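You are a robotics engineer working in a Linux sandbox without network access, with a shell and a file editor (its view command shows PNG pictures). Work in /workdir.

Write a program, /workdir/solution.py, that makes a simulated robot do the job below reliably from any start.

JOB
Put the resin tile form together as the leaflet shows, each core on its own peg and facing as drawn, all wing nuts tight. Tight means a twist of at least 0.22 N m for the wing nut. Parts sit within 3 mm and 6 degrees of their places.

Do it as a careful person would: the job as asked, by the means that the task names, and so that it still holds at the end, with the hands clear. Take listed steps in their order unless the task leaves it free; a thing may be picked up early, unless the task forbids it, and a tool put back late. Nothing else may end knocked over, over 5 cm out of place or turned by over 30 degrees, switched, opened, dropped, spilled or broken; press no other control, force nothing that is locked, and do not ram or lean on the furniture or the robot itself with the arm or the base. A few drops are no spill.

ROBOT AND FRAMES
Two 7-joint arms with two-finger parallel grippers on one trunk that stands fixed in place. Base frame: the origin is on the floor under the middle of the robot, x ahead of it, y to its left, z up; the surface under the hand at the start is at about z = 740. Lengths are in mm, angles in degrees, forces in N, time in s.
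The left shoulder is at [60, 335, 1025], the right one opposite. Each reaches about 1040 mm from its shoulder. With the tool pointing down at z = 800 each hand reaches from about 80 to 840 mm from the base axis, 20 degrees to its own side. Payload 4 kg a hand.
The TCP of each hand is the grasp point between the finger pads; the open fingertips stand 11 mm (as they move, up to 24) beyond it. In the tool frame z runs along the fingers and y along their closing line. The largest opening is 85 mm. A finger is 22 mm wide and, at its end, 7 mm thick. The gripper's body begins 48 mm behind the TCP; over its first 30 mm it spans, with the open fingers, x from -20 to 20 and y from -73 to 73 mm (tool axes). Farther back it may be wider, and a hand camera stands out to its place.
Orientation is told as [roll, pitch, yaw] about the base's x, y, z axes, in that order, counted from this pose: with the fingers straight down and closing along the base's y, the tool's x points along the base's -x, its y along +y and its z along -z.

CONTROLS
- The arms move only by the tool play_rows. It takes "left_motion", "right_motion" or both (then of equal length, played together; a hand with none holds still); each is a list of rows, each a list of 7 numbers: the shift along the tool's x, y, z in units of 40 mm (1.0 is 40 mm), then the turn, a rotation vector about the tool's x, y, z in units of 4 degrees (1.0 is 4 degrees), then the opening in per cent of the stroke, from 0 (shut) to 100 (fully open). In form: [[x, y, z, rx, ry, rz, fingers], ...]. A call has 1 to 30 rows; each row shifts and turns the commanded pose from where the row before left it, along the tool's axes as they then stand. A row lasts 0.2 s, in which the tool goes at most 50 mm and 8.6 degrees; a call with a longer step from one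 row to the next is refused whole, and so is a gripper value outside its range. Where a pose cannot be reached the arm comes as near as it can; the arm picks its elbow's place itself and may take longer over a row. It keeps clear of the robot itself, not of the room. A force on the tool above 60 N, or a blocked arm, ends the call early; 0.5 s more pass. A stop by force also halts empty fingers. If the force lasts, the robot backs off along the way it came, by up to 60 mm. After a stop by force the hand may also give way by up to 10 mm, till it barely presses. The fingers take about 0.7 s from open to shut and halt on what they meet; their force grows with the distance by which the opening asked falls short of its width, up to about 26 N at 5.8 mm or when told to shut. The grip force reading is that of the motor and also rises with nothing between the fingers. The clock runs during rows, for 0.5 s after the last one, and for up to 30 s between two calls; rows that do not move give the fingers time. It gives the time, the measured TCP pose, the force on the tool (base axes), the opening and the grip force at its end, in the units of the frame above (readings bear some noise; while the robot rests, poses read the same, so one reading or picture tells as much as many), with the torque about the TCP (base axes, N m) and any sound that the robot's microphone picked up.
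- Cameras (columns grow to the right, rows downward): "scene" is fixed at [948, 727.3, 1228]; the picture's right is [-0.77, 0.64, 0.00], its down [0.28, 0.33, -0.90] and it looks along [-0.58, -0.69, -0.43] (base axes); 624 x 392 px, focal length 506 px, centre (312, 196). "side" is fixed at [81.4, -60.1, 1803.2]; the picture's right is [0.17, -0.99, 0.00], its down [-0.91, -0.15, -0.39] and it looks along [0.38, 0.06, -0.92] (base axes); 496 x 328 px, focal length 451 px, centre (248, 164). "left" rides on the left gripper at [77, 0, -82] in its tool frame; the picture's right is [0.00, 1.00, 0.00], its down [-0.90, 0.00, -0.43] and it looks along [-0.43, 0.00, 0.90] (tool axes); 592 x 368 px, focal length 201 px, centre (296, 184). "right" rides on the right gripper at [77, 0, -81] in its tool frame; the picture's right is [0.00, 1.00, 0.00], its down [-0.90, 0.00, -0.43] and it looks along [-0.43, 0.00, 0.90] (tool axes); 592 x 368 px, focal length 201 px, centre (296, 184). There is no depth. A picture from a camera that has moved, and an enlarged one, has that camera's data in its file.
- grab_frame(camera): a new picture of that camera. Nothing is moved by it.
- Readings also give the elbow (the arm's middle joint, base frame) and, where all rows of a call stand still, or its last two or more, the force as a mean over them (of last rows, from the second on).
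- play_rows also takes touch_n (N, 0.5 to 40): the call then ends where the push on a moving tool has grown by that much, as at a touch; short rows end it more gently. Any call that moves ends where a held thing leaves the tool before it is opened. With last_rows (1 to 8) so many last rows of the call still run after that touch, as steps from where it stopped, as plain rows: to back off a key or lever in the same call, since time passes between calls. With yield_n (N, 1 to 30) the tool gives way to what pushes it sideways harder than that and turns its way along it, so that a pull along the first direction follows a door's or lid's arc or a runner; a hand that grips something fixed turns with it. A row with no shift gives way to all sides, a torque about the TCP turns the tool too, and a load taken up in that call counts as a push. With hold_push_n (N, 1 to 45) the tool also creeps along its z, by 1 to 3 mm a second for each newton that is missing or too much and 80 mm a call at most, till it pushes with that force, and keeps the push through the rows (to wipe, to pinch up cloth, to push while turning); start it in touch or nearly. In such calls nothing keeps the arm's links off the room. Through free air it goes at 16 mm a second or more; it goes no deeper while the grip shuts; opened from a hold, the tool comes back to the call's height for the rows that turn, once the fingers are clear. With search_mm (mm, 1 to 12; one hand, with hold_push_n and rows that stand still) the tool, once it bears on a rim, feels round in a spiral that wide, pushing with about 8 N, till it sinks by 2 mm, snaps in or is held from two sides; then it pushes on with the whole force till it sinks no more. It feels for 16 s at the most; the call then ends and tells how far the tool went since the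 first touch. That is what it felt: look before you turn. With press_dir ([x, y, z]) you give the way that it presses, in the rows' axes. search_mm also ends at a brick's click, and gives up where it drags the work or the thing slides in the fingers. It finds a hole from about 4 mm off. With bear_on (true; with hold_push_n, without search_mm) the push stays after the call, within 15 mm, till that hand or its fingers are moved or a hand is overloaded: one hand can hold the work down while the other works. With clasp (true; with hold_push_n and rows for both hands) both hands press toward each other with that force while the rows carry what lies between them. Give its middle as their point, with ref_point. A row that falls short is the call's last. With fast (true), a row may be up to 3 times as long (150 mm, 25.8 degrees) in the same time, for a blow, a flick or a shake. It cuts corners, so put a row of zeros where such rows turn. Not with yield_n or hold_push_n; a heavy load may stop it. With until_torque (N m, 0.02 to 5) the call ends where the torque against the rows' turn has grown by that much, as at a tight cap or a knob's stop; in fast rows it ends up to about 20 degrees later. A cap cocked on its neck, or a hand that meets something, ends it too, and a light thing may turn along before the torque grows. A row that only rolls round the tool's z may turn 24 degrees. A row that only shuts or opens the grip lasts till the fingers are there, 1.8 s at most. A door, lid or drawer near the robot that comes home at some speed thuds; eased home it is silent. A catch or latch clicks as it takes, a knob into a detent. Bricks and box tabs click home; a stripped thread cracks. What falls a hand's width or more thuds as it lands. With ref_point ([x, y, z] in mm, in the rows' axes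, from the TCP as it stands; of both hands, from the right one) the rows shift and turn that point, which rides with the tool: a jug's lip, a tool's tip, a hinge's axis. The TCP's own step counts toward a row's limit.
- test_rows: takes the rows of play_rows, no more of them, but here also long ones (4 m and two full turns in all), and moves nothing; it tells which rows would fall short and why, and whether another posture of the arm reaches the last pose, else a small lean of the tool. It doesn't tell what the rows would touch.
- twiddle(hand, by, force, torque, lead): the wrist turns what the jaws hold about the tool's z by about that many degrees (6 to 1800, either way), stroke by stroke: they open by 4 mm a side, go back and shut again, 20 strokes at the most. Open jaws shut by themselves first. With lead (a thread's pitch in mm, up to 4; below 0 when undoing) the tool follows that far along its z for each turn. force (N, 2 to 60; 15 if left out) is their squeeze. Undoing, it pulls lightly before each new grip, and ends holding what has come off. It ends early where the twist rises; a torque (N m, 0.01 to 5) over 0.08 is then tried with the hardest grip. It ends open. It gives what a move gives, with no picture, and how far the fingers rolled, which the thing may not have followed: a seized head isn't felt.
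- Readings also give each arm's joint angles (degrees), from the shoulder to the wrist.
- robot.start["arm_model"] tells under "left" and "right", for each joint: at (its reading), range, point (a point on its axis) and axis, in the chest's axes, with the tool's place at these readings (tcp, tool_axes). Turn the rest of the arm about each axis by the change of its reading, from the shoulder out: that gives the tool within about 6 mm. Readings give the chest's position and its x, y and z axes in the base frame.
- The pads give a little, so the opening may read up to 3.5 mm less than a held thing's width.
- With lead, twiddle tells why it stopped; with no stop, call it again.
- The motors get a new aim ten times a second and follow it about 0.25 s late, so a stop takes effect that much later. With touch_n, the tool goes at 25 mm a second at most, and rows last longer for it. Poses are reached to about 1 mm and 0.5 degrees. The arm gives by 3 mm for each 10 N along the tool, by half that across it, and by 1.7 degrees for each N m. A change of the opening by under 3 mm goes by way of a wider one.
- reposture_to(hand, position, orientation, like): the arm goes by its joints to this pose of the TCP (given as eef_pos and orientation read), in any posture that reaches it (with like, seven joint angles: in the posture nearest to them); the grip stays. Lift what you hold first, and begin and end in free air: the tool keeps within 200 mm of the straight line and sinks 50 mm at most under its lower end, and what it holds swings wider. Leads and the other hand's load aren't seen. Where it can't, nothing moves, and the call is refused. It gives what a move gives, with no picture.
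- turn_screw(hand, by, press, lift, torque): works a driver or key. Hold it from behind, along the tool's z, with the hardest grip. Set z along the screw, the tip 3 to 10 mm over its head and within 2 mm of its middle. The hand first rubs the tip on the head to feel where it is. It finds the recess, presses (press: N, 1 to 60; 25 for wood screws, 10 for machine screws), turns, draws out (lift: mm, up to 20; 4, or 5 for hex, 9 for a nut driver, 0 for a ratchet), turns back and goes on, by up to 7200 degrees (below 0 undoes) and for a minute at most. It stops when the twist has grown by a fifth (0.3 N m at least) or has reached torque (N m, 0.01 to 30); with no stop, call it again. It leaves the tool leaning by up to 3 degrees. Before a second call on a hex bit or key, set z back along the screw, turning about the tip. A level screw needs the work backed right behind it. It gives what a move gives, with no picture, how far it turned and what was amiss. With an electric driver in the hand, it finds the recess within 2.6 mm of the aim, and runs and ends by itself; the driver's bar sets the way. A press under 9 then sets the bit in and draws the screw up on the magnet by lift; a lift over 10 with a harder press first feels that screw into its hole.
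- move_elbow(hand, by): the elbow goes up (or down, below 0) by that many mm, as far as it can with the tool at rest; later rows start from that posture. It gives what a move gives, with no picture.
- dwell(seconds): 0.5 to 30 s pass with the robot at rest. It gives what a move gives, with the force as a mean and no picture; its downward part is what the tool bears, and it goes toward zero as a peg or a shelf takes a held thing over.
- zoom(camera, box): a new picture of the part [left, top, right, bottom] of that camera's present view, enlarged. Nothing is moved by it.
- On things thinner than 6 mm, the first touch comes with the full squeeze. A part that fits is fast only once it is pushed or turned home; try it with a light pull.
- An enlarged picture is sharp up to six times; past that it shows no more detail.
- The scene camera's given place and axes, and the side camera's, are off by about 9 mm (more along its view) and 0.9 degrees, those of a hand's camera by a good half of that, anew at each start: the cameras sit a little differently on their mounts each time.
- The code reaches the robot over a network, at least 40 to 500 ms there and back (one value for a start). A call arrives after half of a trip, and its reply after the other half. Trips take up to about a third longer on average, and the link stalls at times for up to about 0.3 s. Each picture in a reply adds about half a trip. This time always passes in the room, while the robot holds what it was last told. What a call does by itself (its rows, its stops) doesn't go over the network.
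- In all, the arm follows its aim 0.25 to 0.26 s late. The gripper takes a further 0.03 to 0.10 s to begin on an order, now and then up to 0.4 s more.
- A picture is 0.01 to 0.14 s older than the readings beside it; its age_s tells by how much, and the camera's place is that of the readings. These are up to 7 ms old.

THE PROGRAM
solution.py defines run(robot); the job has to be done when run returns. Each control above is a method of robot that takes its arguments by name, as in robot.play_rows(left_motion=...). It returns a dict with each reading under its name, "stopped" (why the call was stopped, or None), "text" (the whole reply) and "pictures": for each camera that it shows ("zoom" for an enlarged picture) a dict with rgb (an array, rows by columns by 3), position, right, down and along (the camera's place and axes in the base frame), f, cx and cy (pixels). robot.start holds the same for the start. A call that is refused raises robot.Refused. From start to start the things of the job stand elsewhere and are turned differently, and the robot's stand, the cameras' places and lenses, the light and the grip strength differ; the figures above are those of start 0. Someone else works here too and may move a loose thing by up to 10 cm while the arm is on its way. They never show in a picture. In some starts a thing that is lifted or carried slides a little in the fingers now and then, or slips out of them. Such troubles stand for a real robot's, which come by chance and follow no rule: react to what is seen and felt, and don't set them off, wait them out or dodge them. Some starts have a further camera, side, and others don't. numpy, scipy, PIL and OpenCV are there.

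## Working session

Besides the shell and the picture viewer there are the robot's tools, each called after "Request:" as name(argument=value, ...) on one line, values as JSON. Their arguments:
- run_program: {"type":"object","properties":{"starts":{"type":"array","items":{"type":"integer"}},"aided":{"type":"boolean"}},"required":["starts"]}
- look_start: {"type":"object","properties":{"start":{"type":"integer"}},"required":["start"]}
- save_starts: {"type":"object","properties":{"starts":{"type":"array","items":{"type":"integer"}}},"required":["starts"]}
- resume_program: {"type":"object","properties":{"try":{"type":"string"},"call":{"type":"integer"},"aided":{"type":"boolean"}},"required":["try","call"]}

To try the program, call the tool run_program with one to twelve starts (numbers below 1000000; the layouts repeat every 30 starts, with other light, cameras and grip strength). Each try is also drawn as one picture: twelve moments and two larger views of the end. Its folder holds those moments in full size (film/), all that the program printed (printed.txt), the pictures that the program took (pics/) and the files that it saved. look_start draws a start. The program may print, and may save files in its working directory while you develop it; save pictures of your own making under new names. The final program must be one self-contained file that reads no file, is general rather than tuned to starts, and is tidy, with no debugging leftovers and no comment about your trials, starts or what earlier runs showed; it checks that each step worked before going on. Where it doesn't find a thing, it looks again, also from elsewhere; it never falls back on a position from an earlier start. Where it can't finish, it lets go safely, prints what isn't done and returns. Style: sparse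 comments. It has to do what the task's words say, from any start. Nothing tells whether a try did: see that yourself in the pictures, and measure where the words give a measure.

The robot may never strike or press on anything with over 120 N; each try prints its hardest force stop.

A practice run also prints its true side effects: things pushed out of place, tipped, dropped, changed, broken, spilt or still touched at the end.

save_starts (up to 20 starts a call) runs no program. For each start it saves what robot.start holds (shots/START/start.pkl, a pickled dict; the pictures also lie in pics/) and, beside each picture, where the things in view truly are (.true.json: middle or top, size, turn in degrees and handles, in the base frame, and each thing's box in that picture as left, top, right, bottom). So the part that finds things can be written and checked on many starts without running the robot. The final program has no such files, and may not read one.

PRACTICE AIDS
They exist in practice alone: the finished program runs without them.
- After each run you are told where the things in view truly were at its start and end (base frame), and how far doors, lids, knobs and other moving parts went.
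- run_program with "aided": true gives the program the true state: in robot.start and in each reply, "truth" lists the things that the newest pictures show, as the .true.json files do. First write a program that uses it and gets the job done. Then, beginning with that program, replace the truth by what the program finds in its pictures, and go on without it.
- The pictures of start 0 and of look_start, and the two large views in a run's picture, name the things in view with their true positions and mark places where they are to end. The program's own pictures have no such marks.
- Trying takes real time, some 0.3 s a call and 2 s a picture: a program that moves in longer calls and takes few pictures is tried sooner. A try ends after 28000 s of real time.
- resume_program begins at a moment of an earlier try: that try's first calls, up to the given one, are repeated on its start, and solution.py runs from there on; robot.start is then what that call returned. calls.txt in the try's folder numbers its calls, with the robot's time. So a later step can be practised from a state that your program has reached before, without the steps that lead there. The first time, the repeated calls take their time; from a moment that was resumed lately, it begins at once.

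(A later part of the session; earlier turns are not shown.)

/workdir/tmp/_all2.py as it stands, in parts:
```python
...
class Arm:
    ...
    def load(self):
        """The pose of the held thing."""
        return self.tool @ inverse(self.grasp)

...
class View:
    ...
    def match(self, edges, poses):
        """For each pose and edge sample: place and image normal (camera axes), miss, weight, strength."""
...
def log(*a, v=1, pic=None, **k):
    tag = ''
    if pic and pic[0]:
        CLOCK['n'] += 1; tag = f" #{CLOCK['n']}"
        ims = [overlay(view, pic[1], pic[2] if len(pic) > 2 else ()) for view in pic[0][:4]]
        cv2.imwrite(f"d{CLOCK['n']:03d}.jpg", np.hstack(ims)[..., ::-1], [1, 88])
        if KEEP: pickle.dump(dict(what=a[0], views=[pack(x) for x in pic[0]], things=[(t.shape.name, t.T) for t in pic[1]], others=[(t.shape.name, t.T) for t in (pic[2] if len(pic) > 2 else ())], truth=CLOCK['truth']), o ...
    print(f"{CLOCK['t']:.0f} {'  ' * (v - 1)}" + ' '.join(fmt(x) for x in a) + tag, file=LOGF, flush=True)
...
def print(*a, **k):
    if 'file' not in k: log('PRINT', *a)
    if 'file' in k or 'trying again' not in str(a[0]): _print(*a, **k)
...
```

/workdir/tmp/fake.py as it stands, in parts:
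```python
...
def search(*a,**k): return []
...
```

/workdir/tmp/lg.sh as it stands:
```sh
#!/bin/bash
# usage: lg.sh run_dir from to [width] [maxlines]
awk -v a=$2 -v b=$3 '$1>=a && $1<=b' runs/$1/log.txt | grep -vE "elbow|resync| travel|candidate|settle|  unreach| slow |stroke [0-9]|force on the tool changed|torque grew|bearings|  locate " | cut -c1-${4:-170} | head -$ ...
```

```bash
cd /workdir; tmp/lg.sh 016_start7 254 2260 150 400 | grep -E "plan|PRINT|drag|put down|NOT|searched|cannot|meeting seen|confirm" | sed -E 's/grasp .* tool//; s/true.*//' | cut -c1-110 | head -75
```

```text
264 plan right 1.80 0  [531.6 181.8 793.7]v[-1 -10]175
343 put down [-140.0 -0.0 15.6]^[-6.0 0.2]90.0 [372.5 -6.8 807.6]v[4 -0]-90 1.48
378 plan left 0.98 0  [371.6 -6.0 793.3]v[-0 0]90
439 put down [-140.0 -0.0 2.1]^[0.0 -0.0]90.0 [370.7 -2.1 795.8]v[3 -1]90 1.06
469 plan left 0.98 0  [372.0 -1.7 792.2]v[-0 -0]90
522 searched [0.3 0.0 0.9]^[0.3 -1.0]0.0 F[0.8 1.2 0.4]T[0.16 0.04 0.10] stopped in row 3 (left hand): it sank
525 confirm 0.89 [-0.1 1.0 0.0]^[0.0 -0.0]-0.1 
537 plan left 2.02 0  [559.4 450.7 779.4]v[2 10]166
609 put down [-140.0 -0.0 2.1]^[0.0 -0.0]90.0 [370.8 -3.9 793.2]v[9 -0]90 1.15
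640 plan left 2.02 0  [370.6 -5.2 794.7]v[10 -0]90
712 put down [-140.0 -0.0 2.1]^[0.0 -0.0]90.0 [370.5 -7.0 810.5]v[10 -1]90 1.17
742 plan left 2.02 0  [370.8 -5.4 794.5]v[10 -0]90
788 searched [-1.9 -1.8 0.7]^[0.7 -0.1]0.0 F[1.2 0.2 -0.9]T[-0.16 -0.13 0.01] stopped in row 3 (left hand): it
791 confirm 0.57 [0.9 -0.9 0.0]^[0.0 -0.0]0.0 
810 plan right 1.09 0  [586.4 -205.9 793.5]v[0 -0]180
870 searched [-0.2 -2.5 3.3]^[1.2 -0.1]0.7 F[-1.9 -2.7 9.0]T[-0.11 0.01 0.03] None
891 searched [-0.2 -2.9 2.6]^[0.2 -0.4]0.4 F[0.2 0.2 0.7]T[-0.03 0.03 0.00] stopped in row 3 (right hand): it 
910 searched [-0.4 0.1 2.5]^[-0.2 0.0]0.5 F[-0.6 -0.5 0.4]T[-0.01 0.01 0.02] stopped in row 3 (right hand): it
930 put down [-140.0 -0.0 -1.7]^[0.0 -0.0]90.0 [372.2 -1.7 795.7]v[-0 -0]-90 0.78
962 plan left 1.05 0  [372.0 -3.2 789.5]v[-0 -0]90
1012 searched [-0.2 -3.3 0.7]^[0.9 -0.5]-0.1 F[0.7 -0.1 1.0]T[0.00 -0.02 0.03] stopped in row 3 (left hand): i
1016 confirm 0.98 [0.5 -1.0 0.0]^[-0.0 -0.0]-0.5 
1031 plan right 1.09 0  [586.8 -247.7 794.1]v[-1 0]180
1072 confirm 0.89 [-0.3 0.0 -0.0]^[-0.0 0.0]-0.2 
1080 plan right 6.01 None  [560.4 -289.4 803.3]v[-0 -10]-0
1123 put down [-140.0 -0.0 -1.7]^[0.0 -0.0]90.0 [372.5 24.8 804.6]v[-10 -0]-90 0.89
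1156 plan left 1.05 0  [371.3 -2.8 788.7]v[-0 -0]90
1216 searched [-7.7 1.0 18.2]^[0.2 0.9]-0.3 F[-0.1 1.1 1.0]T[-0.01 -0.02 0.02] stopped in row 3 (left hand): i
1245 searched [-3.5 -3.6 14.1]^[-0.0 0.6]1.1 F[-0.6 1.2 1.9]T[0.01 0.01 0.01] stopped in row 3 (left hand): it
1268 searched [-7.2 0.6 18.6]^[-0.1 -0.3]0.1 F[0.5 0.0 1.6]T[-0.01 -0.06 -0.02] stopped in row 3 (left hand): 
1285 put down [-60.0 200.0 -1.7]^[0.0 -0.0]30.0 [460.1 205.4 785.4]v[-12 21]31 2.39
1332 plan left 1.05 0  [445.7 196.3 789.5]v[-0 -0]31
1473 searched [-7.9 1.4 19.7]^[-0.2 0.1]0.0 F[1.5 0.1 1.3]T[-0.01 0.00 0.02] stopped in row 3 (left hand): it 
1639 searched [-8.1 1.7 20.2]^[0.3 -0.1]0.0 F[1.5 0.1 -0.3]T[0.02 -0.02 -0.02] stopped in row 3 (left hand): i
1660 searched [-7.8 0.4 20.2]^[0.4 -0.2]0.0 F[0.6 0.3 0.3]T[0.02 0.00 0.00] stopped in row 3 (left hand): it s
1675 put down [-60.0 200.0 -1.7]^[0.0 -0.0]30.0 [459.9 205.3 784.3]v[-13 22]31 2.66
1717 plan left 1.05 0  [445.5 196.2 789.5]v[-0 -0]-149
1772 searched [-1.4 3.3 0.1]^[-0.0 0.6]-0.2 F[-0.1 0.0 2.0]T[-0.02 0.07 0.01] stopped in row 3 (left hand): it
1776 confirm 0.96 [-1.2 1.2 0.0]^[0.0 0.0]-0.6 
1810 drag [588.8 -290.9 790.3]v[0 -0]165 [108.33 19.10 0.00] 2.46
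1847 dragged [697.6 -271.1 763.8]v[0 -0]165 F[-3.0 -0.2 6.2]T[0.00 0.13 -0.01]
1861 NOT located divider 14 0.24 #85
1904 plan right 1.09 0  [586.5 -373.4 793.5]v[-0 -0]180
1954 searched [-1.0 -2.1 1.7]^[-0.1 -0.7]0.6 F[0.1 0.1 2.2]T[0.00 -0.01 0.00] stopped in row 3 (right hand): i
1994 searched [-4.4 -2.8 2.1]^[0.5 -0.5]-0.5 F[-3.7 1.5 6.7]T[0.07 0.00 0.08] None
2034 searched [-3.6 -2.7 1.8]^[0.3 -0.2]-0.1 F[-3.3 -3.5 8.6]T[-0.05 0.06 0.17] None
2045 put down [-140.0 -0.0 -1.7]^[0.0 -0.0]-90.0 [372.3 -2.7 792.6]v[1 -0]-90 0.78
2089 plan left 1.05 0  [371.7 -1.9 789.5]v[-0 -0]90
2145 searched [0.3 4.1 0.0]^[-0.3 1.1]0.0 F[0.0 -0.1 0.8]T[0.00 -0.02 0.01] stopped in row 3 (left hand): it s
2150 confirm 0.98 [-0.3 1.8 0.0]^[-0.0 -0.0]0.4 
2184 plan right 1.09 0  [586.5 -331.5 793.5]v[-0 -0]180
2234 searched [2.7 1.8 0.5]^[0.5 0.3]0.5 F[0.2 -0.2 -0.5]T[0.00 0.02 0.02] stopped in row 3 (right hand): it s
2238 confirm 0.82 [-0.8 0.9 0.0]^[-0.0 -0.0]0.1 
```

```bash
cd /workdir; grep -E "calibrated|resid|^[0-9]+ (form| part)" runs/016_start7/log.txt | cut -c1-160 | head -8;  tmp/lg.sh 016_start7 254 560 190 400 | grep -E "located|in hand|lowered|last look|gripped" | cut -c1-170 | head -30; python - <<'EOF'
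import json,glob
for f in glob.glob('/workdir/shots/7/pics/*scene*.true.json')[:1]:
    d=json.load(open(f)); d=d if isinstance(d,list) else d.get('things',d)
    for t in d:
        if 'plate' in t['name']: print(t)
EOF
```

```text
64 calibrated 10 [511.7 -0.8 770.0]^[0.0 0.0]-0.2 ([3.6 -5.5 10.2]^[0.5 -0.0]0.3 [8.5 -3.5 -2.3]^[0.1 0.1]0.7)
64 resid [0.21 0.20 0.37]
254 form [0.3 -0.1 0.0]^[-0.0 0.0]-0.5 0.76 #8
369 form [-0.1 0.1 0.0]^[-0.0 0.0]0.0 0.77 #15
460 form [0.0 -0.1 0.0]^[-0.0 0.0]-0.0 0.73 #22
631 form [0.1 -0.0 0.0]^[-0.0 0.0]-0.0 0.76 #34
733 form [-0.1 0.0 0.0]^[-0.0 0.0]0.0 0.76 #41
801 form [-0.3 -0.3 0.0]^[0.0 0.0]0.1 0.79 #46
264 located wall [539.5 181.1 771.9]^[0.0 0.0]-4.9 0.86 moved (1.21 0.39) true[0.5 0.9 0.1]y-5t0 #9
284 last look 0.64 (0.15 0.01) true[0.5 0.7 0.1]y-5t0 #10
292 gripped 16.00 16 [0.7 0.3 -0.1]^[0.3 -0.3]-0.0 F[-0.7 0.0 1.0]T[0.00 -0.08 -0.01]
302 in hand 16.00 0.45 [1.2 -0.8 -0.5][0.1 0.0 0.2] | slid 0.45 [1.2 -0.8 -0.6][0.2 0.0 0.2] true[1.4 -0.2 -0.4]y89t1 #11
311 lowered True at [-0.2 -0.1 57.0]^[-0.2 -0.0]0.2 F[-0.5 -0.3 -0.4]T[0.17 -0.01 0.06]
315 in hand 16.00 0.49 [-0.0 -0.0 0.0][0.1 0.0 0.1] | slid 0.49 [-0.9 -0.1 -3.7][-0.0 11.5 0.2] true[0.6 0.7 0.9]y90t0 #12
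324 lowered True at [1.3 -0.1 56.8]^[0.1 -0.4]0.1 F[0.6 1.3 -1.0]T[0.03 0.04 -0.07]
328 in hand 16.00 0.48 [0.0 -0.0 0.0][0.1 -0.1 0.0] | slid 0.48 [0.0 0.0 0.0][-0.1 -0.1 0.0] true[0.6 0.6 0.0]y90t1 #13
337 lowered True at [0.1 0.1 57.5]^[-0.1 0.1]0.1 F[0.4 -1.3 -0.5]T[0.05 -0.03 0.01]
343 in hand 16.00 0.48 [-0.0 -0.0 -0.0][-0.0 -0.0 0.0] | slid 0.44 [5.0 -0.1 -2.2][-0.1 9.7 0.1] true[0.2 1.1 0.7]y90t6 #14
354 lowered False at [-0.2 0.6 -0.0]^[-0.1 -0.1]-0.2 F[0.2 -0.2 0.6]T[0.30 0.02 0.04]
378 located wall [371.6 -6.0 772.9]^[-0.1 0.0]89.6 0.88 moved (5.21 0.22) true[-0.6 2.0 -0.9]y90t0 #16
387 last look 0.82 (0.15 0.02) true[-0.5 1.9 -0.9]y90t0 #17
394 gripped 15.90 16 [-0.5 0.4 -0.4]^[-0.2 -0.0]-0.0 F[2.0 1.4 2.2]T[-0.04 -0.01 -0.02]
401 in hand 15.90 0.48 [-1.0 -0.7 0.0][-0.2 -0.4 0.1] | slid 0.48 [-1.0 -0.6 0.1][-0.4 -0.4 0.1] true[-2.6 -1.7 0.3]y90t0 #18
409 lowered True at [-0.1 0.2 57.1]^[0.2 0.0]-0.3 F[-0.6 0.4 -0.5]T[-0.01 -0.02 0.02]
413 in hand 15.90 0.39 [-0.2 -0.1 2.1][-0.0 -0.7 0.1] | slid 0.61 [-1.5 -0.4 -4.0][-0.5 4.9 -0.2] true[-1.6 -0.7 3.4]y89t0 #19
419 lowered True at [-0.7 0.5 74.5]^[-0.1 0.2]-0.2 F[-0.3 -0.6 0.1]T[-0.03 0.01 -0.03]
424 in hand 15.90 0.70 [-0.0 0.0 0.4][-0.0 1.5 0.1] | slid 0.77 [1.6 0.5 7.2][-0.1 -2.2 0.4] true[-0.0 -0.1 7.6]y89t2 #20
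432 lowered True at [0.5 -0.3 55.8]^[0.0 -0.1]0.0 F[2.9 0.7 -1.8]T[0.07 -0.08 0.23]
439 in hand 15.90 0.61 [0.4 0.1 1.5][0.0 -0.7 -0.1] | slid 0.84 [1.6 0.5 6.6][-0.2 -3.6 0.2] true[0.8 -0.4 7.8]y90t4 #21
449 lowered True at [0.0 -0.4 1.1]^[0.1 0.0]-0.1 F[0.1 -0.2 0.2]T[0.10 0.03 0.05]
469 located wall [372.0 -1.7 771.9]^[-0.0 -0.0]89.8 0.81 moved (0.99 0.04) true[0.0 1.7 0.1]y90t0 #23
478 last look 0.81 (0.18 0.04) true[0.2 1.6 0.1]y90t0 #24
486 gripped 16.00 16 [-1.1 1.1 -2.1]^[-0.1 0.4]0.1 F[0.5 -0.1 0.2]T[-0.09 0.04 0.00]
492 in hand 16.00 0.47 [-1.1 -0.7 -1.1][-0.2 -0.3 0.1] | slid 0.57 [-1.1 -0.6 -1.1][-0.5 -0.3 0.1] true[-2.1 -1.4 -0.9]y89t1 #25
501 lowered True at [0.0 0.0 54.2]^[-0.2 -0.0]-0.1 F[0.4 0.5 -1.9]T[0.05 -0.01 0.00]
505 in hand 16.00 0.58 [0.0 -0.0 -0.1][-0.0 -0.1 0.0] | slid 0.58 [0.0 0.0 -0.1][-0.2 -0.1 0.0] true[-1.1 -0.7 0.3]y89t1 #26
514 lowered True at [-0.1 -0.5 45.3]^[-0.2 0.0]0.3 F[0.7 0.5 -0.9]T[0.04 0.04 -0.01]
537 located wall [555.6 451.6 757.5]^[-0.1 0.0]166.4 0.94 moved (0.83 0.29) true[0.4 1.4 -0.5]y167t0 #28
```

```bash
cd /workdir; cat > tmp/bias.py <<'EOF'
import re,glob,sys,numpy as np
np.set_printoptions(precision=1,suppress=True,linewidth=200)
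for f in sorted(glob.glob(f'runs/{sys.argv[1]}_start*/log.txt')):
    arm=None; B={}; shape=None; cal=''; fails=0; n=0
    for l in open(f):
        w=l.split()
        if len(w)<3: continue
        if w[1]=='plan': arm=w[2][0]
        if w[1]=='=====': shape=w[2]
        if w[1]=='calibrated': cal=l.split(' ',3)[3].strip()
        m=re.search(r'true\[(.*?)\]',l)
        if m and shape!='red':
            d=np.array(m.group(1).split(),float)
            if np.abs(d).max()<4 and w[1] in('last','in'): B.setdefault((w[1],arm),[]).append(d)
    print(f.split('/')[1][9:],cal[:150]); print('    ',' '.join(f"{k[0]}-{k[1]}{np.mean(v,0)}n{len(v)}" for k,v in sorted(B.items())))
EOF
python tmp/bias.py 016
```

```text
10 [511.4 51.4 770.4]^[0.0 0.0]0.1 ([-1.9 2.6 -0.0]^[-0.0 -0.0]-0.6 [-2.0 1.6 0.2]^[0.1 0.4]0.2)
     in-l[1.1 0.3 0.7]n11 in-r[-0.5  0.8  0.4]n12 last-l[ 0.5 -0.9 -0.5]n12 last-r[ 0.2 -1.2 -0.6]n11
11 [612.8 -50.8 768.8]^[0.0 0.0]0.2 ([-5.1 -2.6 2.7]^[-0.6 0.7]0.2 [-1.2 2.7 2.0]^[-0.2 -0.3]0.3)
     in-l[-1.4  0.8 -0.6]n3 in-r[-0.6 -1.   0.2]n8 last-l[-0.8  0.5  0.4]n5 last-r[-0.5  0.7  0.9]n6
13 [513.2 -49.7 769.4]^[0.0 0.0]0.2 ([1.5 -2.4 -2.7]^[0.7 -0.1]-0.1 [2.8 4.5 5.7]^[-0.1 -0.4]0.3)
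     in-l[-0.2  1.1 -0.4]n17 in-r[-1.8 -0.2 -0.3]n10 last-l[-0.9 -0.5  0.4]n13 last-r[-1.1 -0.   0.5]n6
15 [612.0 -100.3 769.6]^[0.0 0.0]0.1 ([-1.9 0.1 -0.1]^[-0.2 -0.0]-0.2 [1.5 -1.5 -3.4]^[0.3 -0.0]-0.2)
     in-l[-1.2 -0.5  0.4]n2 in-r[ 0.6 -0.6 -0.2]n14 last-l[-0.3  0.5  0.1]n3 last-r[0.1 0.3 0.3]n9
19 [512.0 99.3 770.0]^[0.0 0.0]-0.4 ([3.5 -1.0 -1.9]^[0.5 -0.2]0.2 [1.2 -3.4 -7.2]^[-0.1 0.1]0.4)
     in-l[-0.3 -0.9  0.5]n17 in-r[-0.1  0.2  0.1]n13 last-l[-0.2  0.8 -0.3]n16 last-r[-0.   0.5 -0.2]n10
21 [511.3 51.0 770.6]^[0.0 0.0]-0.1 ([-0.9 4.0 -5.5]^[-0.1 -0.5]0.9 [-4.8 -1.4 5.7]^[0.3 -0.1]-0.3)
     in-l[1.  0.3 0.5]n11 in-r[0.5 1.5 0.1]n7 last-l[ 0.9 -0.5 -0.5]n9 last-r[ 0.3 -1.1 -0.6]n7
27 [511.6 -49.1 769.9]^[0.0 0.0]0.1 ([-5.2 10.6 -18.2]^[0.1 -0.3]-0.2 [1.6 4.8 -4.2]^[-0.0 -0.1]0.2)
     in-l[ 1.   0.4 -0.1]n8 in-r[0.2 0.7 0.1]n11 last-l[ 0.5 -0.7  0. ]n5 last-r[ 0.2 -0.8  0. ]n11
28 [562.3 -49.0 769.6]^[0.0 0.0]-0.1 ([4.3 5.2 -2.7]^[-0.3 -0.7]0.4 [4.7 -6.2 2.9]^[-0.0 -0.5]0.1)
     in-l[ 1.2  1.1 -0.2]n5 in-r[-1.2  0.5 -0.4]n12 last-l[ 0.2 -1.1  0.5]n5 last-r[-0.2 -1.1  0.4]n9
5 [662.7 -49.3 769.8]^[0.0 0.0]0.0 ([-1.9 1.9 -2.3]^[0.1 0.4]-0.1 [-1.0 -0.3 0.7]^[0.4 -0.5]0.5)
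     in-l[0.3 0.8 0.5]n7 in-r[-1.2  0.4 -0.4]n12 last-l[-0.4 -0.5 -0.1]n5 last-r[-0.7 -0.5  0. ]n13
6 [511.6 -50.1 770.1]^[0.0 0.0]0.0 ([-0.6 0.4 8.4]^[-0.2 -0.3]0.4 [-0.7 -3.3 1.5]^[0.6 0.1]0.3)
     in-l[-0.5 -0.9  0.6]n13 in-r[ 1.2  0.1 -0. ]n9 last-l[ 0.4  0.4 -0.5]n10 last-r[ 0.4  0.1 -0.2]n9
7 [511.7 -0.8 770.0]^[0.0 0.0]-0.2 ([3.6 -5.5 10.2]^[0.5 -0.0]0.3 [8.5 -3.5 -2.3]^[0.1 0.1]0.7)
     in-l[-0.9 -0.8  0.6]n32 in-r[ 0.6 -0.1  1.1]n19 last-l[ 0.2  1.3 -0.4]n16 last-r[ 0.5  0.6 -0.2]n10
9 [562.4 99.8 769.4]^[0.0 0.0]0.1 ([-0.3 -7.6 3.7]^[0.1 0.2]0.1 [-2.0 0.8 -6.8]^[-0.5 -0.4]0.0)
     in-l[-0.9 -0.1  0. ]n14 in-r[-0.5 -0.8 -0.5]n5 last-l[-0.5  0.2  0.1]n10 last-r[-0.5  0.3  0.4]n5
```

```bash
cd /workdir; grep -E " part" runs/016_start7/log.txt | cut -c1-100; tmp/lg.sh 016_start7 830 935 190 400 | grep -E "in hand|lowered|searched" | sed -E 's/\| slid.*true/true/; s/stopped in.*//' | cut -c1-130; echo;  tmp/lg.sh 016_start7 1170 1780 190 400 | grep -E "in hand|lowered|searched|goal" | sed -E 's/\| slid.*true/true/; s/stopped in.*//' | cut -c1-130 | head -32
```

```text
801  part wall [35.7 -0.8 17.0]^[0.0 -0.0]89.9 0.81
801  part wall [-36.6 -0.1 17.0]^[-0.0 -0.0]-90.0 0.83
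839 in hand 6.10 0.74 [1.3 -0.6 -0.1][0.0 -0.1 -0.2] true[2.0 -1.6 0.0]y-91t1 #49
853 lowered True at [-0.2 -0.3 3.6]^[-0.2 -0.2]-0.1 F[-0.3 0.4 0.3]T[0.04 0.03 0.05]
870 searched [-0.2 -2.5 3.3]^[1.2 -0.1]0.7 F[-1.9 -2.7 9.0]T[-0.11 0.01 0.03] None
875 in hand 6.10 0.84 [1.0 0.2 0.6][-0.0 -0.3 0.1] true[-0.7 1.0 3.4]y89t1 #50
881 lowered True at [1.0 -1.0 27.5]^[-0.4 0.2]-0.3 F[0.0 0.2 -0.6]T[0.03 -0.02 0.02]
891 searched [-0.2 -2.9 2.6]^[0.2 -0.4]0.4 F[0.2 0.2 0.7]T[-0.03 0.03 0.00] 
896 in hand 6.10 0.83 [0.0 -0.1 -0.0][0.2 -0.3 -0.0] true[-1.5 0.4 2.3]y89t1 #51
904 lowered True at [0.0 0.0 29.1]^[-0.0 -0.4]0.0 F[0.0 -0.1 0.8]T[-0.02 0.00 0.00]
910 searched [-0.4 0.1 2.5]^[-0.2 0.0]0.5 F[-0.6 -0.5 0.4]T[-0.01 0.01 0.02] 
930 in hand 6.10 0.87 [-0.2 0.0 0.4][0.0 -0.0 0.0] true[-0.6 0.5 2.6]y0t0 #52

1195 in hand 5.70 0.54 [-0.4 -0.6 -1.0][-0.1 -0.4 -0.3] true[-0.0 0.3 -0.9]y88t0 #67
1195 goal 3 1.32 [500.9 -2.2 808.4]v[-0 -24]179
1211 lowered True at [2.2 1.0 39.4]^[0.0 -0.0]-0.5 F[-0.1 0.2 1.0]T[0.01 0.01 -0.03]
1216 searched [-7.7 1.0 18.2]^[0.2 0.9]-0.3 F[-0.1 1.1 1.0]T[-0.01 -0.02 0.02] 
1223 in hand 5.70 0.80 [0.3 -0.0 -0.0][-0.0 -0.1 0.1] true[-2.9 -0.9 0.2]y-91t24 #68
1223 goal 3 1.33 [500.5 -2.3 808.3]v[-0 -24]179
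1235 lowered True at [-3.3 0.3 29.1]^[-0.1 0.5]-0.2 F[1.5 -0.1 0.5]T[-0.01 -0.02 0.05]
1245 searched [-3.5 -3.6 14.1]^[-0.0 0.6]1.1 F[-0.6 1.2 1.9]T[0.01 0.01 0.01] 
1252 in hand 5.70 0.84 [-0.2 0.0 -0.2][-0.0 0.1 0.1] true[-3.5 -1.4 0.7]y-90t25 #69
1252 goal 3 1.32 [500.8 -2.3 808.1]v[-0 -24]179
1264 lowered True at [-1.4 -0.6 31.9]^[-0.2 0.3]0.3 F[3.0 1.0 1.2]T[-0.01 -0.07 0.00]
1268 searched [-7.2 0.6 18.6]^[-0.1 -0.3]0.1 F[0.5 0.0 1.6]T[-0.01 -0.06 -0.02] 
1285 in hand 5.70 0.82 [0.0 -0.1 -0.0][0.1 -0.1 0.1] true[-3.9 1.0 0.1]y121t25 #70
1297 lowered True at [-0.3 -0.1 13.7]^[0.0 0.1]0.1 F[0.2 -0.3 -0.9]T[0.03 -0.02 -0.01]
1371 in hand 5.90 0.55 [-0.5 -0.6 -0.7][-0.1 -0.2 -0.3] true[-1.3 -0.0 -0.5]y89t1 #74
1371 goal 3 1.66 [500.4 -2.0 807.4]v[-0 -25]180
1438 lowered True at [-1.8 0.5 33.1]^[-0.3 0.5]-0.1 F[3.2 0.4 0.8]T[-0.02 -0.07 0.00]
1473 searched [-7.9 1.4 19.7]^[-0.2 0.1]0.0 F[1.5 0.1 1.3]T[-0.01 0.00 0.02] 
1567 in hand 5.90 0.79 [0.0 0.0 -0.1][-0.1 -0.1 0.1] true[-2.8 -1.0 1.9]y-90t26 #75
1567 goal 3 1.74 [500.4 -2.0 807.2]v[-0 -25]180
1634 lowered True at [-0.7 -0.1 35.1]^[0.2 0.5]-0.0 F[2.9 -0.4 -0.3]T[-0.01 -0.11 -0.03]
1639 searched [-8.1 1.7 20.2]^[0.3 -0.1]0.0 F[1.5 0.1 -0.3]T[0.02 -0.02 -0.02] 
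1646 in hand 5.90 0.81 [0.0 -0.0 -0.2][-0.0 -0.0 0.1] true[-2.8 -1.6 2.3]y-90t25 #76
1646 goal 3 1.83 [500.4 -2.0 807.1]v[-0 -25]180
1656 lowered True at [-1.6 -0.5 32.8]^[0.3 -0.0]-0.0 F[2.2 0.9 -0.2]T[0.04 -0.07 0.01]
1660 searched [-7.8 0.4 20.2]^[0.4 -0.2]0.0 F[0.6 0.3 0.3]T[0.02 0.00 0.00] 
1675 in hand 5.90 0.81 [-0.0 -0.2 -0.0][0.1 -0.0 0.1] true[-4.2 1.2 1.7]y121t26 #77
1685 lowered True at [-0.1 0.3 15.8]^[-0.1 -0.2]0.0 F[-0.4 0.1 -0.1]T[-0.01 0.02 -0.03]
1750 in hand 6.10 0.62 [1.1 -0.7 -0.2][-0.1 -0.5 -0.2] true[2.0 -1.9 0.3]y89t0 #81
1750 goal 0 0.00 [509.9 -1.8 811.3]v[0 -1]179
1762 lowered True at [0.5 -0.2 26.4]^[0.1 0.1]-0.0 F[0.0 0.0 0.6]T[0.01 0.08 -0.02]
1772 searched [-1.4 3.3 0.1]^[-0.0 0.6]-0.2 F[-0.1 0.0 2.0]T[-0.02 0.07 0.01] 
```

```bash
cd /workdir; cat > tmp/ins.py <<'EOF'
import re,glob,sys,numpy as np,collections
for f in sorted(glob.glob(f'runs/{sys.argv[1]}_start*/log.txt')):
    shape=None; S=collections.defaultdict(list); goal=False
    for l in open(f):
        w=l.split()
        if len(w)<3: continue
        if w[1]=='=====': shape=w[2][:3]
        if w[1]=='goal': goal=True
        if w[1]=='lowered' and goal:
            goal=False; z=float(re.search(r'at \[(.*?)\]',l).group(1).split()[2]); S[shape].append('.' if z<1.5 else str(round(z)))
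        if w[1]=='searched': S[shape][-1]+='s%d'%round(float(re.search(r'\[(.*?)\]',l).group(1).split()[2]))
    print(f.split('/')[1][9:],' | '.join(k+' '+' '.join(v) for k,v in S.items()))
EOF
python tmp/ins.py 016
```

```text
10 lin . | wal 54 . . | div . . 25s0 26s0 26s0 | red 11 11 . | gre 10 12 11 11 . | yel . | blu . | cla . . | win 11 6 14
11 lin 16s0 | wal 21s0 58 . | div . 25s0 . 25s0
13 lin 16s0 | wal 57 56 56 48s-1 37s0 | div . 26s1 26s0 23s16 13s10 17s2 . 26s0 25s0 | red 11 . | gre 10 . | yel . | blu . | cla 22s-1 .s1 | win 6 6 12 13
15 lin 10s1 | wal 8s0 17s0 | div 26s0 2 . . . | red 10 10 . | gre 9 11 10 11 12 . | yel . | blu .
19 lin 7s0 | wal . . . .s-1 57 . | div . 4s-1 26s0 25s1 26s1 26s1 | red 10 9 11 11s7 8s-1 | gre 11 11 . | yel . | blu . | cla 23s0 24s0 27s1 | win 14s5 14 6 21s10 6
21 lin 15s-1 | wal 20s0 38s-1 | div . . . . . | red 11 10 10 9s6 10s6 . | gre 9 10 . | yel . | blu . | cla 23s0 22s-1 | win 5 13s2 13s4 7
27 lin 2s-1 | wal 12s0 7s0 | div . . . . 26s-1 | red 11 10 . | gre 11 11 11 . | yel . | blu . | cla 22s-1 4s-2 | win 13 6 6 14
28 lin 16s-1 | wal 53 57 57 . 7s-1 | div 25s0 . . 25s0 26s0 | red . | gre . | yel . | blu . | cla .s2
5 lin 21s21 3s0 | wal 37s1 56 57 57 8s0 | div . . 26s1 26s1 27s0 . | red 12 11 . | gre . | yel . | blu . | cla 23s0 13s-1 | win 12
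6 lin 18s1 | wal 16s1 57 58 58 . | div . .s0 . . . | red . | gre . | yel . | blu . | cla 23s0 . | win 12 6 5 6
7 lin 18s0 | wal 57 57 58 57 74 56 54 45s1 58 57 58 58 58 58 48s1 | div 4s3 28s3 29s2 26s1 . 39s18 29s14 32s19 33s20 35s20 33s20 26s0 28s2 3s2 3s2 27s0 27s0 | red 11 . | gre 12 11 12 . | yel . | blu . | cla 24s1 . | win 13s5 14 12 14s6
9 lin 7s1 | wal . . | div 25s0 . . 25s0 24s0 | red 11 10 . | gre 11 11 12 . | yel . | blu . | cla 24s0 23s0 24s-1 | win 14s7
```

```bash
cd /workdir; grep -E "#67$|#74$" runs/016_start7/log.txt | cut -c1-200; python - <<'EOF'
import cv2,numpy as np
ims=[cv2.imread(f'runs/016_start7/d{k:03d}.jpg') for k in (67,68)]
cv2.imwrite('tmp/o.jpg',np.hstack(ims))
EOF
cat > tmp/slid.py <<'EOF'
import re,glob,sys,numpy as np,collections
for f in sorted(glob.glob(f'runs/{sys.argv[1]}_start*/log.txt')):
    for l in open(f):
        w=l.split()
        if len(w)>2 and w[1]=='=====': shape=w[2][:3]
        m=re.match(r'(\d+) in hand \S+ (\S+) .*slid (\S+) \[(.*?)\]\[(.*?)\] (true\S* \S* \S*)?.*(#\d+)',l)
        if m:
            a,b=float(m.group(2)),float(m.group(3)); d,r=(np.array(m.group(k).split(),float) for k in (4,5))
            if b>max(a+.07,.35) and (np.abs(d).max()>3 or np.abs(r).max()>3): print(f.split('/')[1][9:],m.group(1),shape,a,b,d,r[1],m.group(6),m.group(7))
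EOF
python tmp/slid.py 016 | cut -c1-110
```

```text
1195 in hand 5.70 0.54 [-0.4 -0.6 -1.0][-0.1 -0.4 -0.3] | slid 0.79 [2.6 -1.1 -1.6][-0.1 -24.4 0.5] true[-0.0 0.3 -0.9]y88t0 #67
1371 in hand 5.90 0.55 [-0.5 -0.6 -0.7][-0.1 -0.2 -0.3] | slid 0.84 [2.7 -1.1 -2.3][-0.0 -25.5 0.6] true[-1.3 -0.0 -0.5]y89t1 #74
10 1205 blu 0.11 0.97 [7.2 0.6 7.6] -0.0 true[7.1 -0.4 9.2]y60t4 #82
10 1769 win 0.23 0.9 [-5.4  0.7 -1.5] -3.0 true[-5.0 -0.2 -1.8]y90t33 #102
13 681 div 0.76 0.85 [-0.6  0.  -3.2] -29.4 true[-1.4 -0.1 -0.1]y90t1 #39
13 718 div 0.65 0.84 [ 1.1 -0.   1.7] 10.3 true[-1.9 -0.2 1.9]y-90t28 #40
13 742 div 0.72 0.84 [-2.9 -0.1  3.8] 6.9 true[-3.5 0.0 0.2]y-90t17 #41
13 932 div 0.79 0.88 [-1.8 -0.1  0.6] -27.3 true[-3.1 -0.5 -0.3]y-89t1 #54
19 633 div 0.63 0.92 [ 1.7 -1.3  1.1] -22.3 true[-0.6 -1.2 -0.3]y-90t1 #45
19 640 div 0.69 0.9 [-2.6  0.  -0.4] 21.4 true[-2.2 1.2 -0.9]y60t22 #46
19 791 div 0.61 0.87 [ 2.7 -1.4  0.6] -22.0 true[0.5 -0.7 -0.1]y-90t1 #59
19 798 div 0.72 0.9 [-2.9  0.1  0.4] 21.2 true[-2.0 2.0 -0.7]y60t22 #60
19 944 red 0.77 0.91 [-1.4 -1.   3.1] 0.4 true[-1.1 1.0 -0.2]y134t90 #70
19 1854 cla 0.64 0.93 [-0.3 -1.2  1.7] 3.8 true[-0.7 -0.3 2.0]y-91t4 #126
19 2244 win 0.51 0.59 [ 0.7  0.2 -0.7] -14.2 true[-238.5 -135.7 139.2]y-16t0 #138
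19 2447 win 0.36 0.46 [-3.8 -0.5  4.7] 17.2 true[63.3 33.5 35.9]y-66t0 #149
19 2454 win 0.44 0.67 [ 3.4 -1.  -4.7] -20.3 true[179.0 -139.2 -18.5]y-66t0 #150
27 638 red 0.32 0.48 [ 2.8  0.2 -2.3] -35.5 true[0.6 2.3 2.0]y-31t90 #41
27 1100 cla 0.82 0.97 [ 5.1 -0.1  8.9] 11.4 true[0.5 0.9 -0.0]y-180t25 #74
5 236 lin 0.23 0.37 [-16.8   0.7  -4.4] -9.5 true[-0.2 4.0 -1.5]y94t7 #9
5 264 lin 0.11 0.58 [11.6  2.1 -2.5] -1.1 true[12.7 2.4 -3.5]y93t5 #10
5 408 wal 0.48 0.6 [-0.5  0.8  3.9] 0.1 true[0.5 1.4 3.9]y-90t0 #19
7 413 wal 0.39 0.61 [-1.5 -0.4 -4. ] 4.9 true[-1.6 -0.7 3.4]y89t0 #19
7 439 wal 0.61 0.84 [1.6 0.5 6.6] -3.6 true[0.8 -0.4 7.8]y90t4 #21
7 668 wal 0.26 0.9 [-0.  -0.8 16. ] 0.1 true[0.4 -1.1 16.5]y-91t1 #37
7 1195 div 0.54 0.79 [ 2.6 -1.1 -1.6] -24.4 true[-0.0 0.3 -0.9]y88t0 #67
7 1371 div 0.55 0.84 [ 2.7 -1.1 -2.3] -25.5 true[-1.3 -0.0 -0.5]y89t1 #74
7 3309 win 0.33 0.75 [ 0.4 -0.8 -4.8] 0.1 true[-0.4 0.4 -4.3]y-120t0 #150
```

View /workdir/tmp/o.jpg

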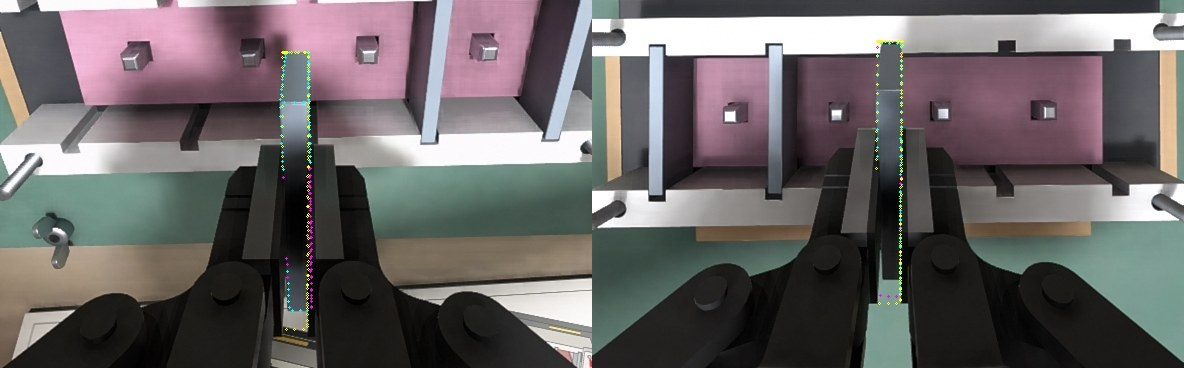

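```bash
cd /workdir; awk '$1>=1776 && $1<=1905' runs/016_start7/log.txt | grep -E "locate|found|drag" | cut -c1-150 | head; grep -h "^[0-9]* found" runs/016_start7/log.txt | cut -c1-100 | grep divider; cat > tmp/ev.py <<'EOF'
import re,glob,sys,numpy as np,collections
E=collections.defaultdict(list)
for f in sorted(glob.glob(f'runs/{sys.argv[1]}_start*/log.txt')):
    last=None
    for l in open(f):
        m=re.match(r'(\d+)\s+locate (.*?) (\d+) \((\S+?)/(-?\d+)',l)
        if m: last=m
        if ' located ' in l and 'NOT' not in l and last:
            s,e=float(last.group(4)),float(last.group(5)); E[last.group(2),last.group(3)].append((round(e/max(s-.3,.01)),s,f.split('/')[1][9:],l.split()[-1]))
for k,v in sorted(E.items()): v.sort(); print(k,len(v),'med',v[len(v)//2][0],[f'{a}/{b}/{c}{d}' for a,b,c,d in v[:6]])
EOF
python tmp/ev.py 016
```

```text
1796   locate divider 14 (0.69/53 0.18/-31)
1796 located divider [589.0 -292.3 750.7]^[-9.9 -4.5]-178.5 0.69 moved (19.28 13.34) true[-2.0 -38.7 17.3]y-90t0 #83
1810   locate divider 14 (0.58/47 0.42/29)
1810   locate divider 14 (0.58/47 0.58/47 0.51/34 0.42/29 0.37/24)
1810 located divider [588.8 -290.9 751.0]^[-4.2 -3.9]-178.5 0.58 moved (1.45 5.78) true[-1.8 -40.1 17.0]y-90t0 #84
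1810 drag [588.8 -290.9 790.3]v[0 -0]165 [108.33 19.10 0.00] 2.46
1847 dragged [697.6 -271.1 763.8]v[0 -0]165 F[-3.0 -0.2 6.2]T[0.00 0.13 -0.01]
1861   locate divider 14 (0.24/-20 0.20/-39 0.19/-44 0.16/-49 0.04/-81)
1861   locate divider 14 (0.24/-20 0.20/-39 0.19/-44 0.18/-45 0.16/-49 0.04/-81 0.04/-81)
1861 NOT located divider 14 0.24 #85
147 found divider [586.1 -332.8 767.5]^[-4.6 1.1]-0.4 0.76 204.12
147 found divider [586.0 -206.7 768.2]^[-5.7 0.5]-0.2 0.80 150.64
147 found divider [599.1 -289.3 766.9]^[2.8 -0.7]-179.5 0.75 149.74
147 found divider [585.8 -248.4 768.4]^[-4.8 0.5]179.7 0.74 144.72
147 found divider [585.8 -289.5 771.0]^[3.0 10.5]-179.2 0.65 169.09
('blue core', '14') 18 med 427 ['367/0.78/27#67', '374/0.83/13#77', '387/0.91/9#61', '390/0.91/21#72', '404/0.8/10#83', '410/0.89/6#69']
('clamp bar', '115') 5 med 787 ['695/0.49/28#72', '750/0.76/13#85', '787/0.76/19#113', '809/0.74/27#83', '814/0.79/28#77']
('clamp bar', '14') 35 med 765 ['469/0.92/9#75', '512/0.54/19#123', '531/0.72/19#119', '535/0.76/9#70', '591/0.86/27#89', '606/0.97/28#74']
('divider', '115') 2 med 398 ['247/0.68/7#86', '398/0.76/10#32']
('divider', '14') 87 med 248 ['88/0.97/11#33', '94/0.8/7#62', '136/0.69/7#83', '168/0.58/7#84', '182/0.96/10#46', '184/0.92/9#34']
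('green core', '14') 14 med 273 ['255/0.74/6#61', '262/0.78/28#54', '265/0.76/19#88', '265/0.95/7#118', '269/0.81/27#56', '271/0.92/21#58']
('liner', '14') 22 med 2309 ['1600/0.82/21#4', '1937/0.81/7#4', '2008/0.82/28#8', '2029/0.75/6#8', '2085/0.77/6#4', '2117/0.89/13#4']
('red core', '14') 25 med 319 ['142/0.95/6#57', '282/0.95/5#54', '294/0.81/7#105', '294/0.83/9#39', '298/0.93/21#39', '300/0.68/19#74']
('wall', '14') 37 med 2243 ['1580/0.76/11#21', '1580/0.89/10#9', '1665/0.92/15#17', '1752/0.8/11#19', '1951/0.83/6#14', '2028/0.95/9#9']
('wing nut', '115') 20 med 128 ['6/0.95/10#144', '35/0.78/19#238', '42/0.61/19#212', '50/0.7/19#176', '59/0.67/10#156', '80/0.45/19#229']
('wing nut', '14') 198 med 268 ['12/0.79/19#221', '24/0.97/19#227', '41/0.71/19#177', '42/0.68/10#141', '50/0.48/19#213', '52/0.61/19#178']
('yellow core', '115') 1 med 283 ['283/0.9/19#94']
('yellow core', '14') 18 med 313 ['256/0.73/7#122', '266/0.97/9#57', '268/0.98/13#73', '282/0.75/19#91', '300/0.91/10#70', '305/0.92/15#59']
```

```bash
cd /workdir; cat > tmp/bias2.py <<'EOF'
import re,glob,sys,numpy as np
np.set_printoptions(precision=2,suppress=True,linewidth=200)
A=[]
for f in sorted(glob.glob(f'runs/{sys.argv[1]}_start*/log.txt')):
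    rows=[]
    for l in open(f):
        w=l.split()
        if len(w)<3: continue
        if w[1]=='=====': shape=w[2]
        if w[1]=='calibrated':
            p=np.array(re.search(r'\[(.*?)\]',l).group(1).split(),float); b=np.array([np.round((p[0]-12)/50)*50+12,np.round(p[1]/50)*50,770])-p
        m=re.match(r'\d+\s+travel (\w+) \[(.*?)\]v\[(.*?)\](\S+) [1-9]',l)
        if m: arm=m.group(1)[0]; lean=np.array(m.group(3).split(),float); yaw=np.radians(float(m.group(4)))
        m=re.match(r'(\d+) in hand \S+ (\S+) \[(.*?)\].*slid (\S+) \[(.*?)\]\[(.*?)\] true\[(.*?)\]',l)
        if m and shape!='red' and np.abs(lean).max()<12 and first:
            v,s,t=(np.array(m.group(k).split(),float) for k in (3,5,7))
            x=-np.array([np.cos(yaw),np.sin(yaw),0]); y=np.array([-np.sin(yaw),np.cos(yaw),0])
            if np.abs(t).max()<4 and np.abs(s).max()<3: rows.append((arm,t-[x@b,y@b,-b[2]],v,s))
        if w[1]=='gripped': first=True
        if w[1]=='in': first=False
    for a in 'lr':
        r=[x for x in rows if x[0]==a]
        if len(r)>2: print(f.split('/')[1][9:],a,len(r),'true-prior',np.mean([x[1] for x in r],0),'true-firm',np.mean([x[1]-x[2] for x in r],0),'true-free',np.mean([x[1]-x[3] for x in r],0))
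    A+=rows
for n,g in (('prior',lambda x:x[1]),('firm',lambda x:x[1]-x[2]),('free',lambda x:x[1]-x[3])): print(n,np.sqrt(np.mean([g(x)**2 for x in A],0)))
EOF
python tmp/bias2.py 016
```

```text
10 l 10 true-prior [0.68 0.45 0.26] true-firm [ 0.25 -0.13  0.07] true-free [ 0.23 -0.19 -0.26]
10 r 7 true-prior [-0.44  0.36 -0.17] true-firm [-0.34 -0.17  0.03] true-free [-0.4  -0.29 -0.6 ]
11 l 3 true-prior [-1.06 -0.4   0.27] true-firm [ 0.14 -0.03  0.5 ] true-free [0.17 0.04 0.4 ]
11 r 5 true-prior [-0.21 -0.77  1.16] true-firm [0.23 0.03 0.82] true-free [0.95 0.09 0.88]
13 l 13 true-prior [-0.41  0.4   0.28] true-firm [0.29 0.14 0.08] true-free [ 0.1   0.14 -0.06]
13 r 4 true-prior [-1.57 -0.24  0.53] true-firm [-0.45 -0.29  0.68] true-free [-0.4  -0.26  1.23]
15 r 8 true-prior [ 0.65 -1.11  0.12] true-firm [ 0.24 -0.22  0.17] true-free [0.34 0.06 0.05]
19 l 11 true-prior [-0.66 -0.91  0.12] true-firm [-0.22 -0.04  0.81] true-free [-0.11  0.09  0.46]
19 r 7 true-prior [ 0.18 -0.28 -0.03] true-firm [-0.15  0.52  0.13] true-free [-0.85  0.82 -0.07]
21 l 9 true-prior [ 0.99  0.44 -0.02] true-firm [ 0.01 -0.33 -0.17] true-free [-0.02 -0.37 -0.17]
21 r 5 true-prior [ 0.53  0.91 -0.2 ] true-firm [-0.13  0.49  0.12] true-free [-0.89  0.59  1.4 ]
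27 l 5 true-prior [ 0.86  0.82 -0.12] true-firm [ 0.38 -0.16 -0.12] true-free [ 0.48 -0.18 -0.32]
27 r 10 true-prior [0.37 0.78 0.16] true-firm [0.64 0.2  0.25] true-free [0.71 0.2  0.14]
28 l 5 true-prior [0.6  0.5  0.24] true-firm [ 0.56 -0.2  -0.24] true-free [ 0.8  -0.2  -0.62]
28 r 6 true-prior [-0.83  0.62 -0.2 ] true-firm [0.1  0.02 0.38] true-free [ 0.4  -0.    0.03]
5 r 7 true-prior [-0.99 -0.03 -0.09] true-firm [-0.03 -0.06  0.17] true-free [ 0.04 -0.04 -0.31]
6 l 10 true-prior [-0.43 -0.85  0.39] true-firm [-0.21 -0.3   0.57] true-free [ 0.02 -0.29  0.28]
6 r 7 true-prior [ 1.05 -0.15 -0.03] true-firm [ 0.47 -0.03 -0.5 ] true-free [ 0.54 -0.02 -0.69]
7 l 14 true-prior [-0.22 -1.1   0.11] true-firm [-0.22 -0.38  0.56] true-free [-0.69 -0.27  0.7 ]
7 r 8 true-prior [ 1.23 -0.64  0.25] true-firm [0.06 0.06 0.36] true-free [-0.22  0.14  0.47]
9 l 10 true-prior [-0.9  -0.44  0.6 ] true-firm [-0.21 -0.07  0.99] true-free [-0.05 -0.06  0.76]
9 r 5 true-prior [-0.44 -0.85  0.12] true-firm [-0.4  -0.31 -0.08] true-free [-0.16 -0.29 -0.52]
prior [1.01 0.8  0.64]
firm [0.61 0.47 0.65]
free [0.89 0.49 0.98]
```

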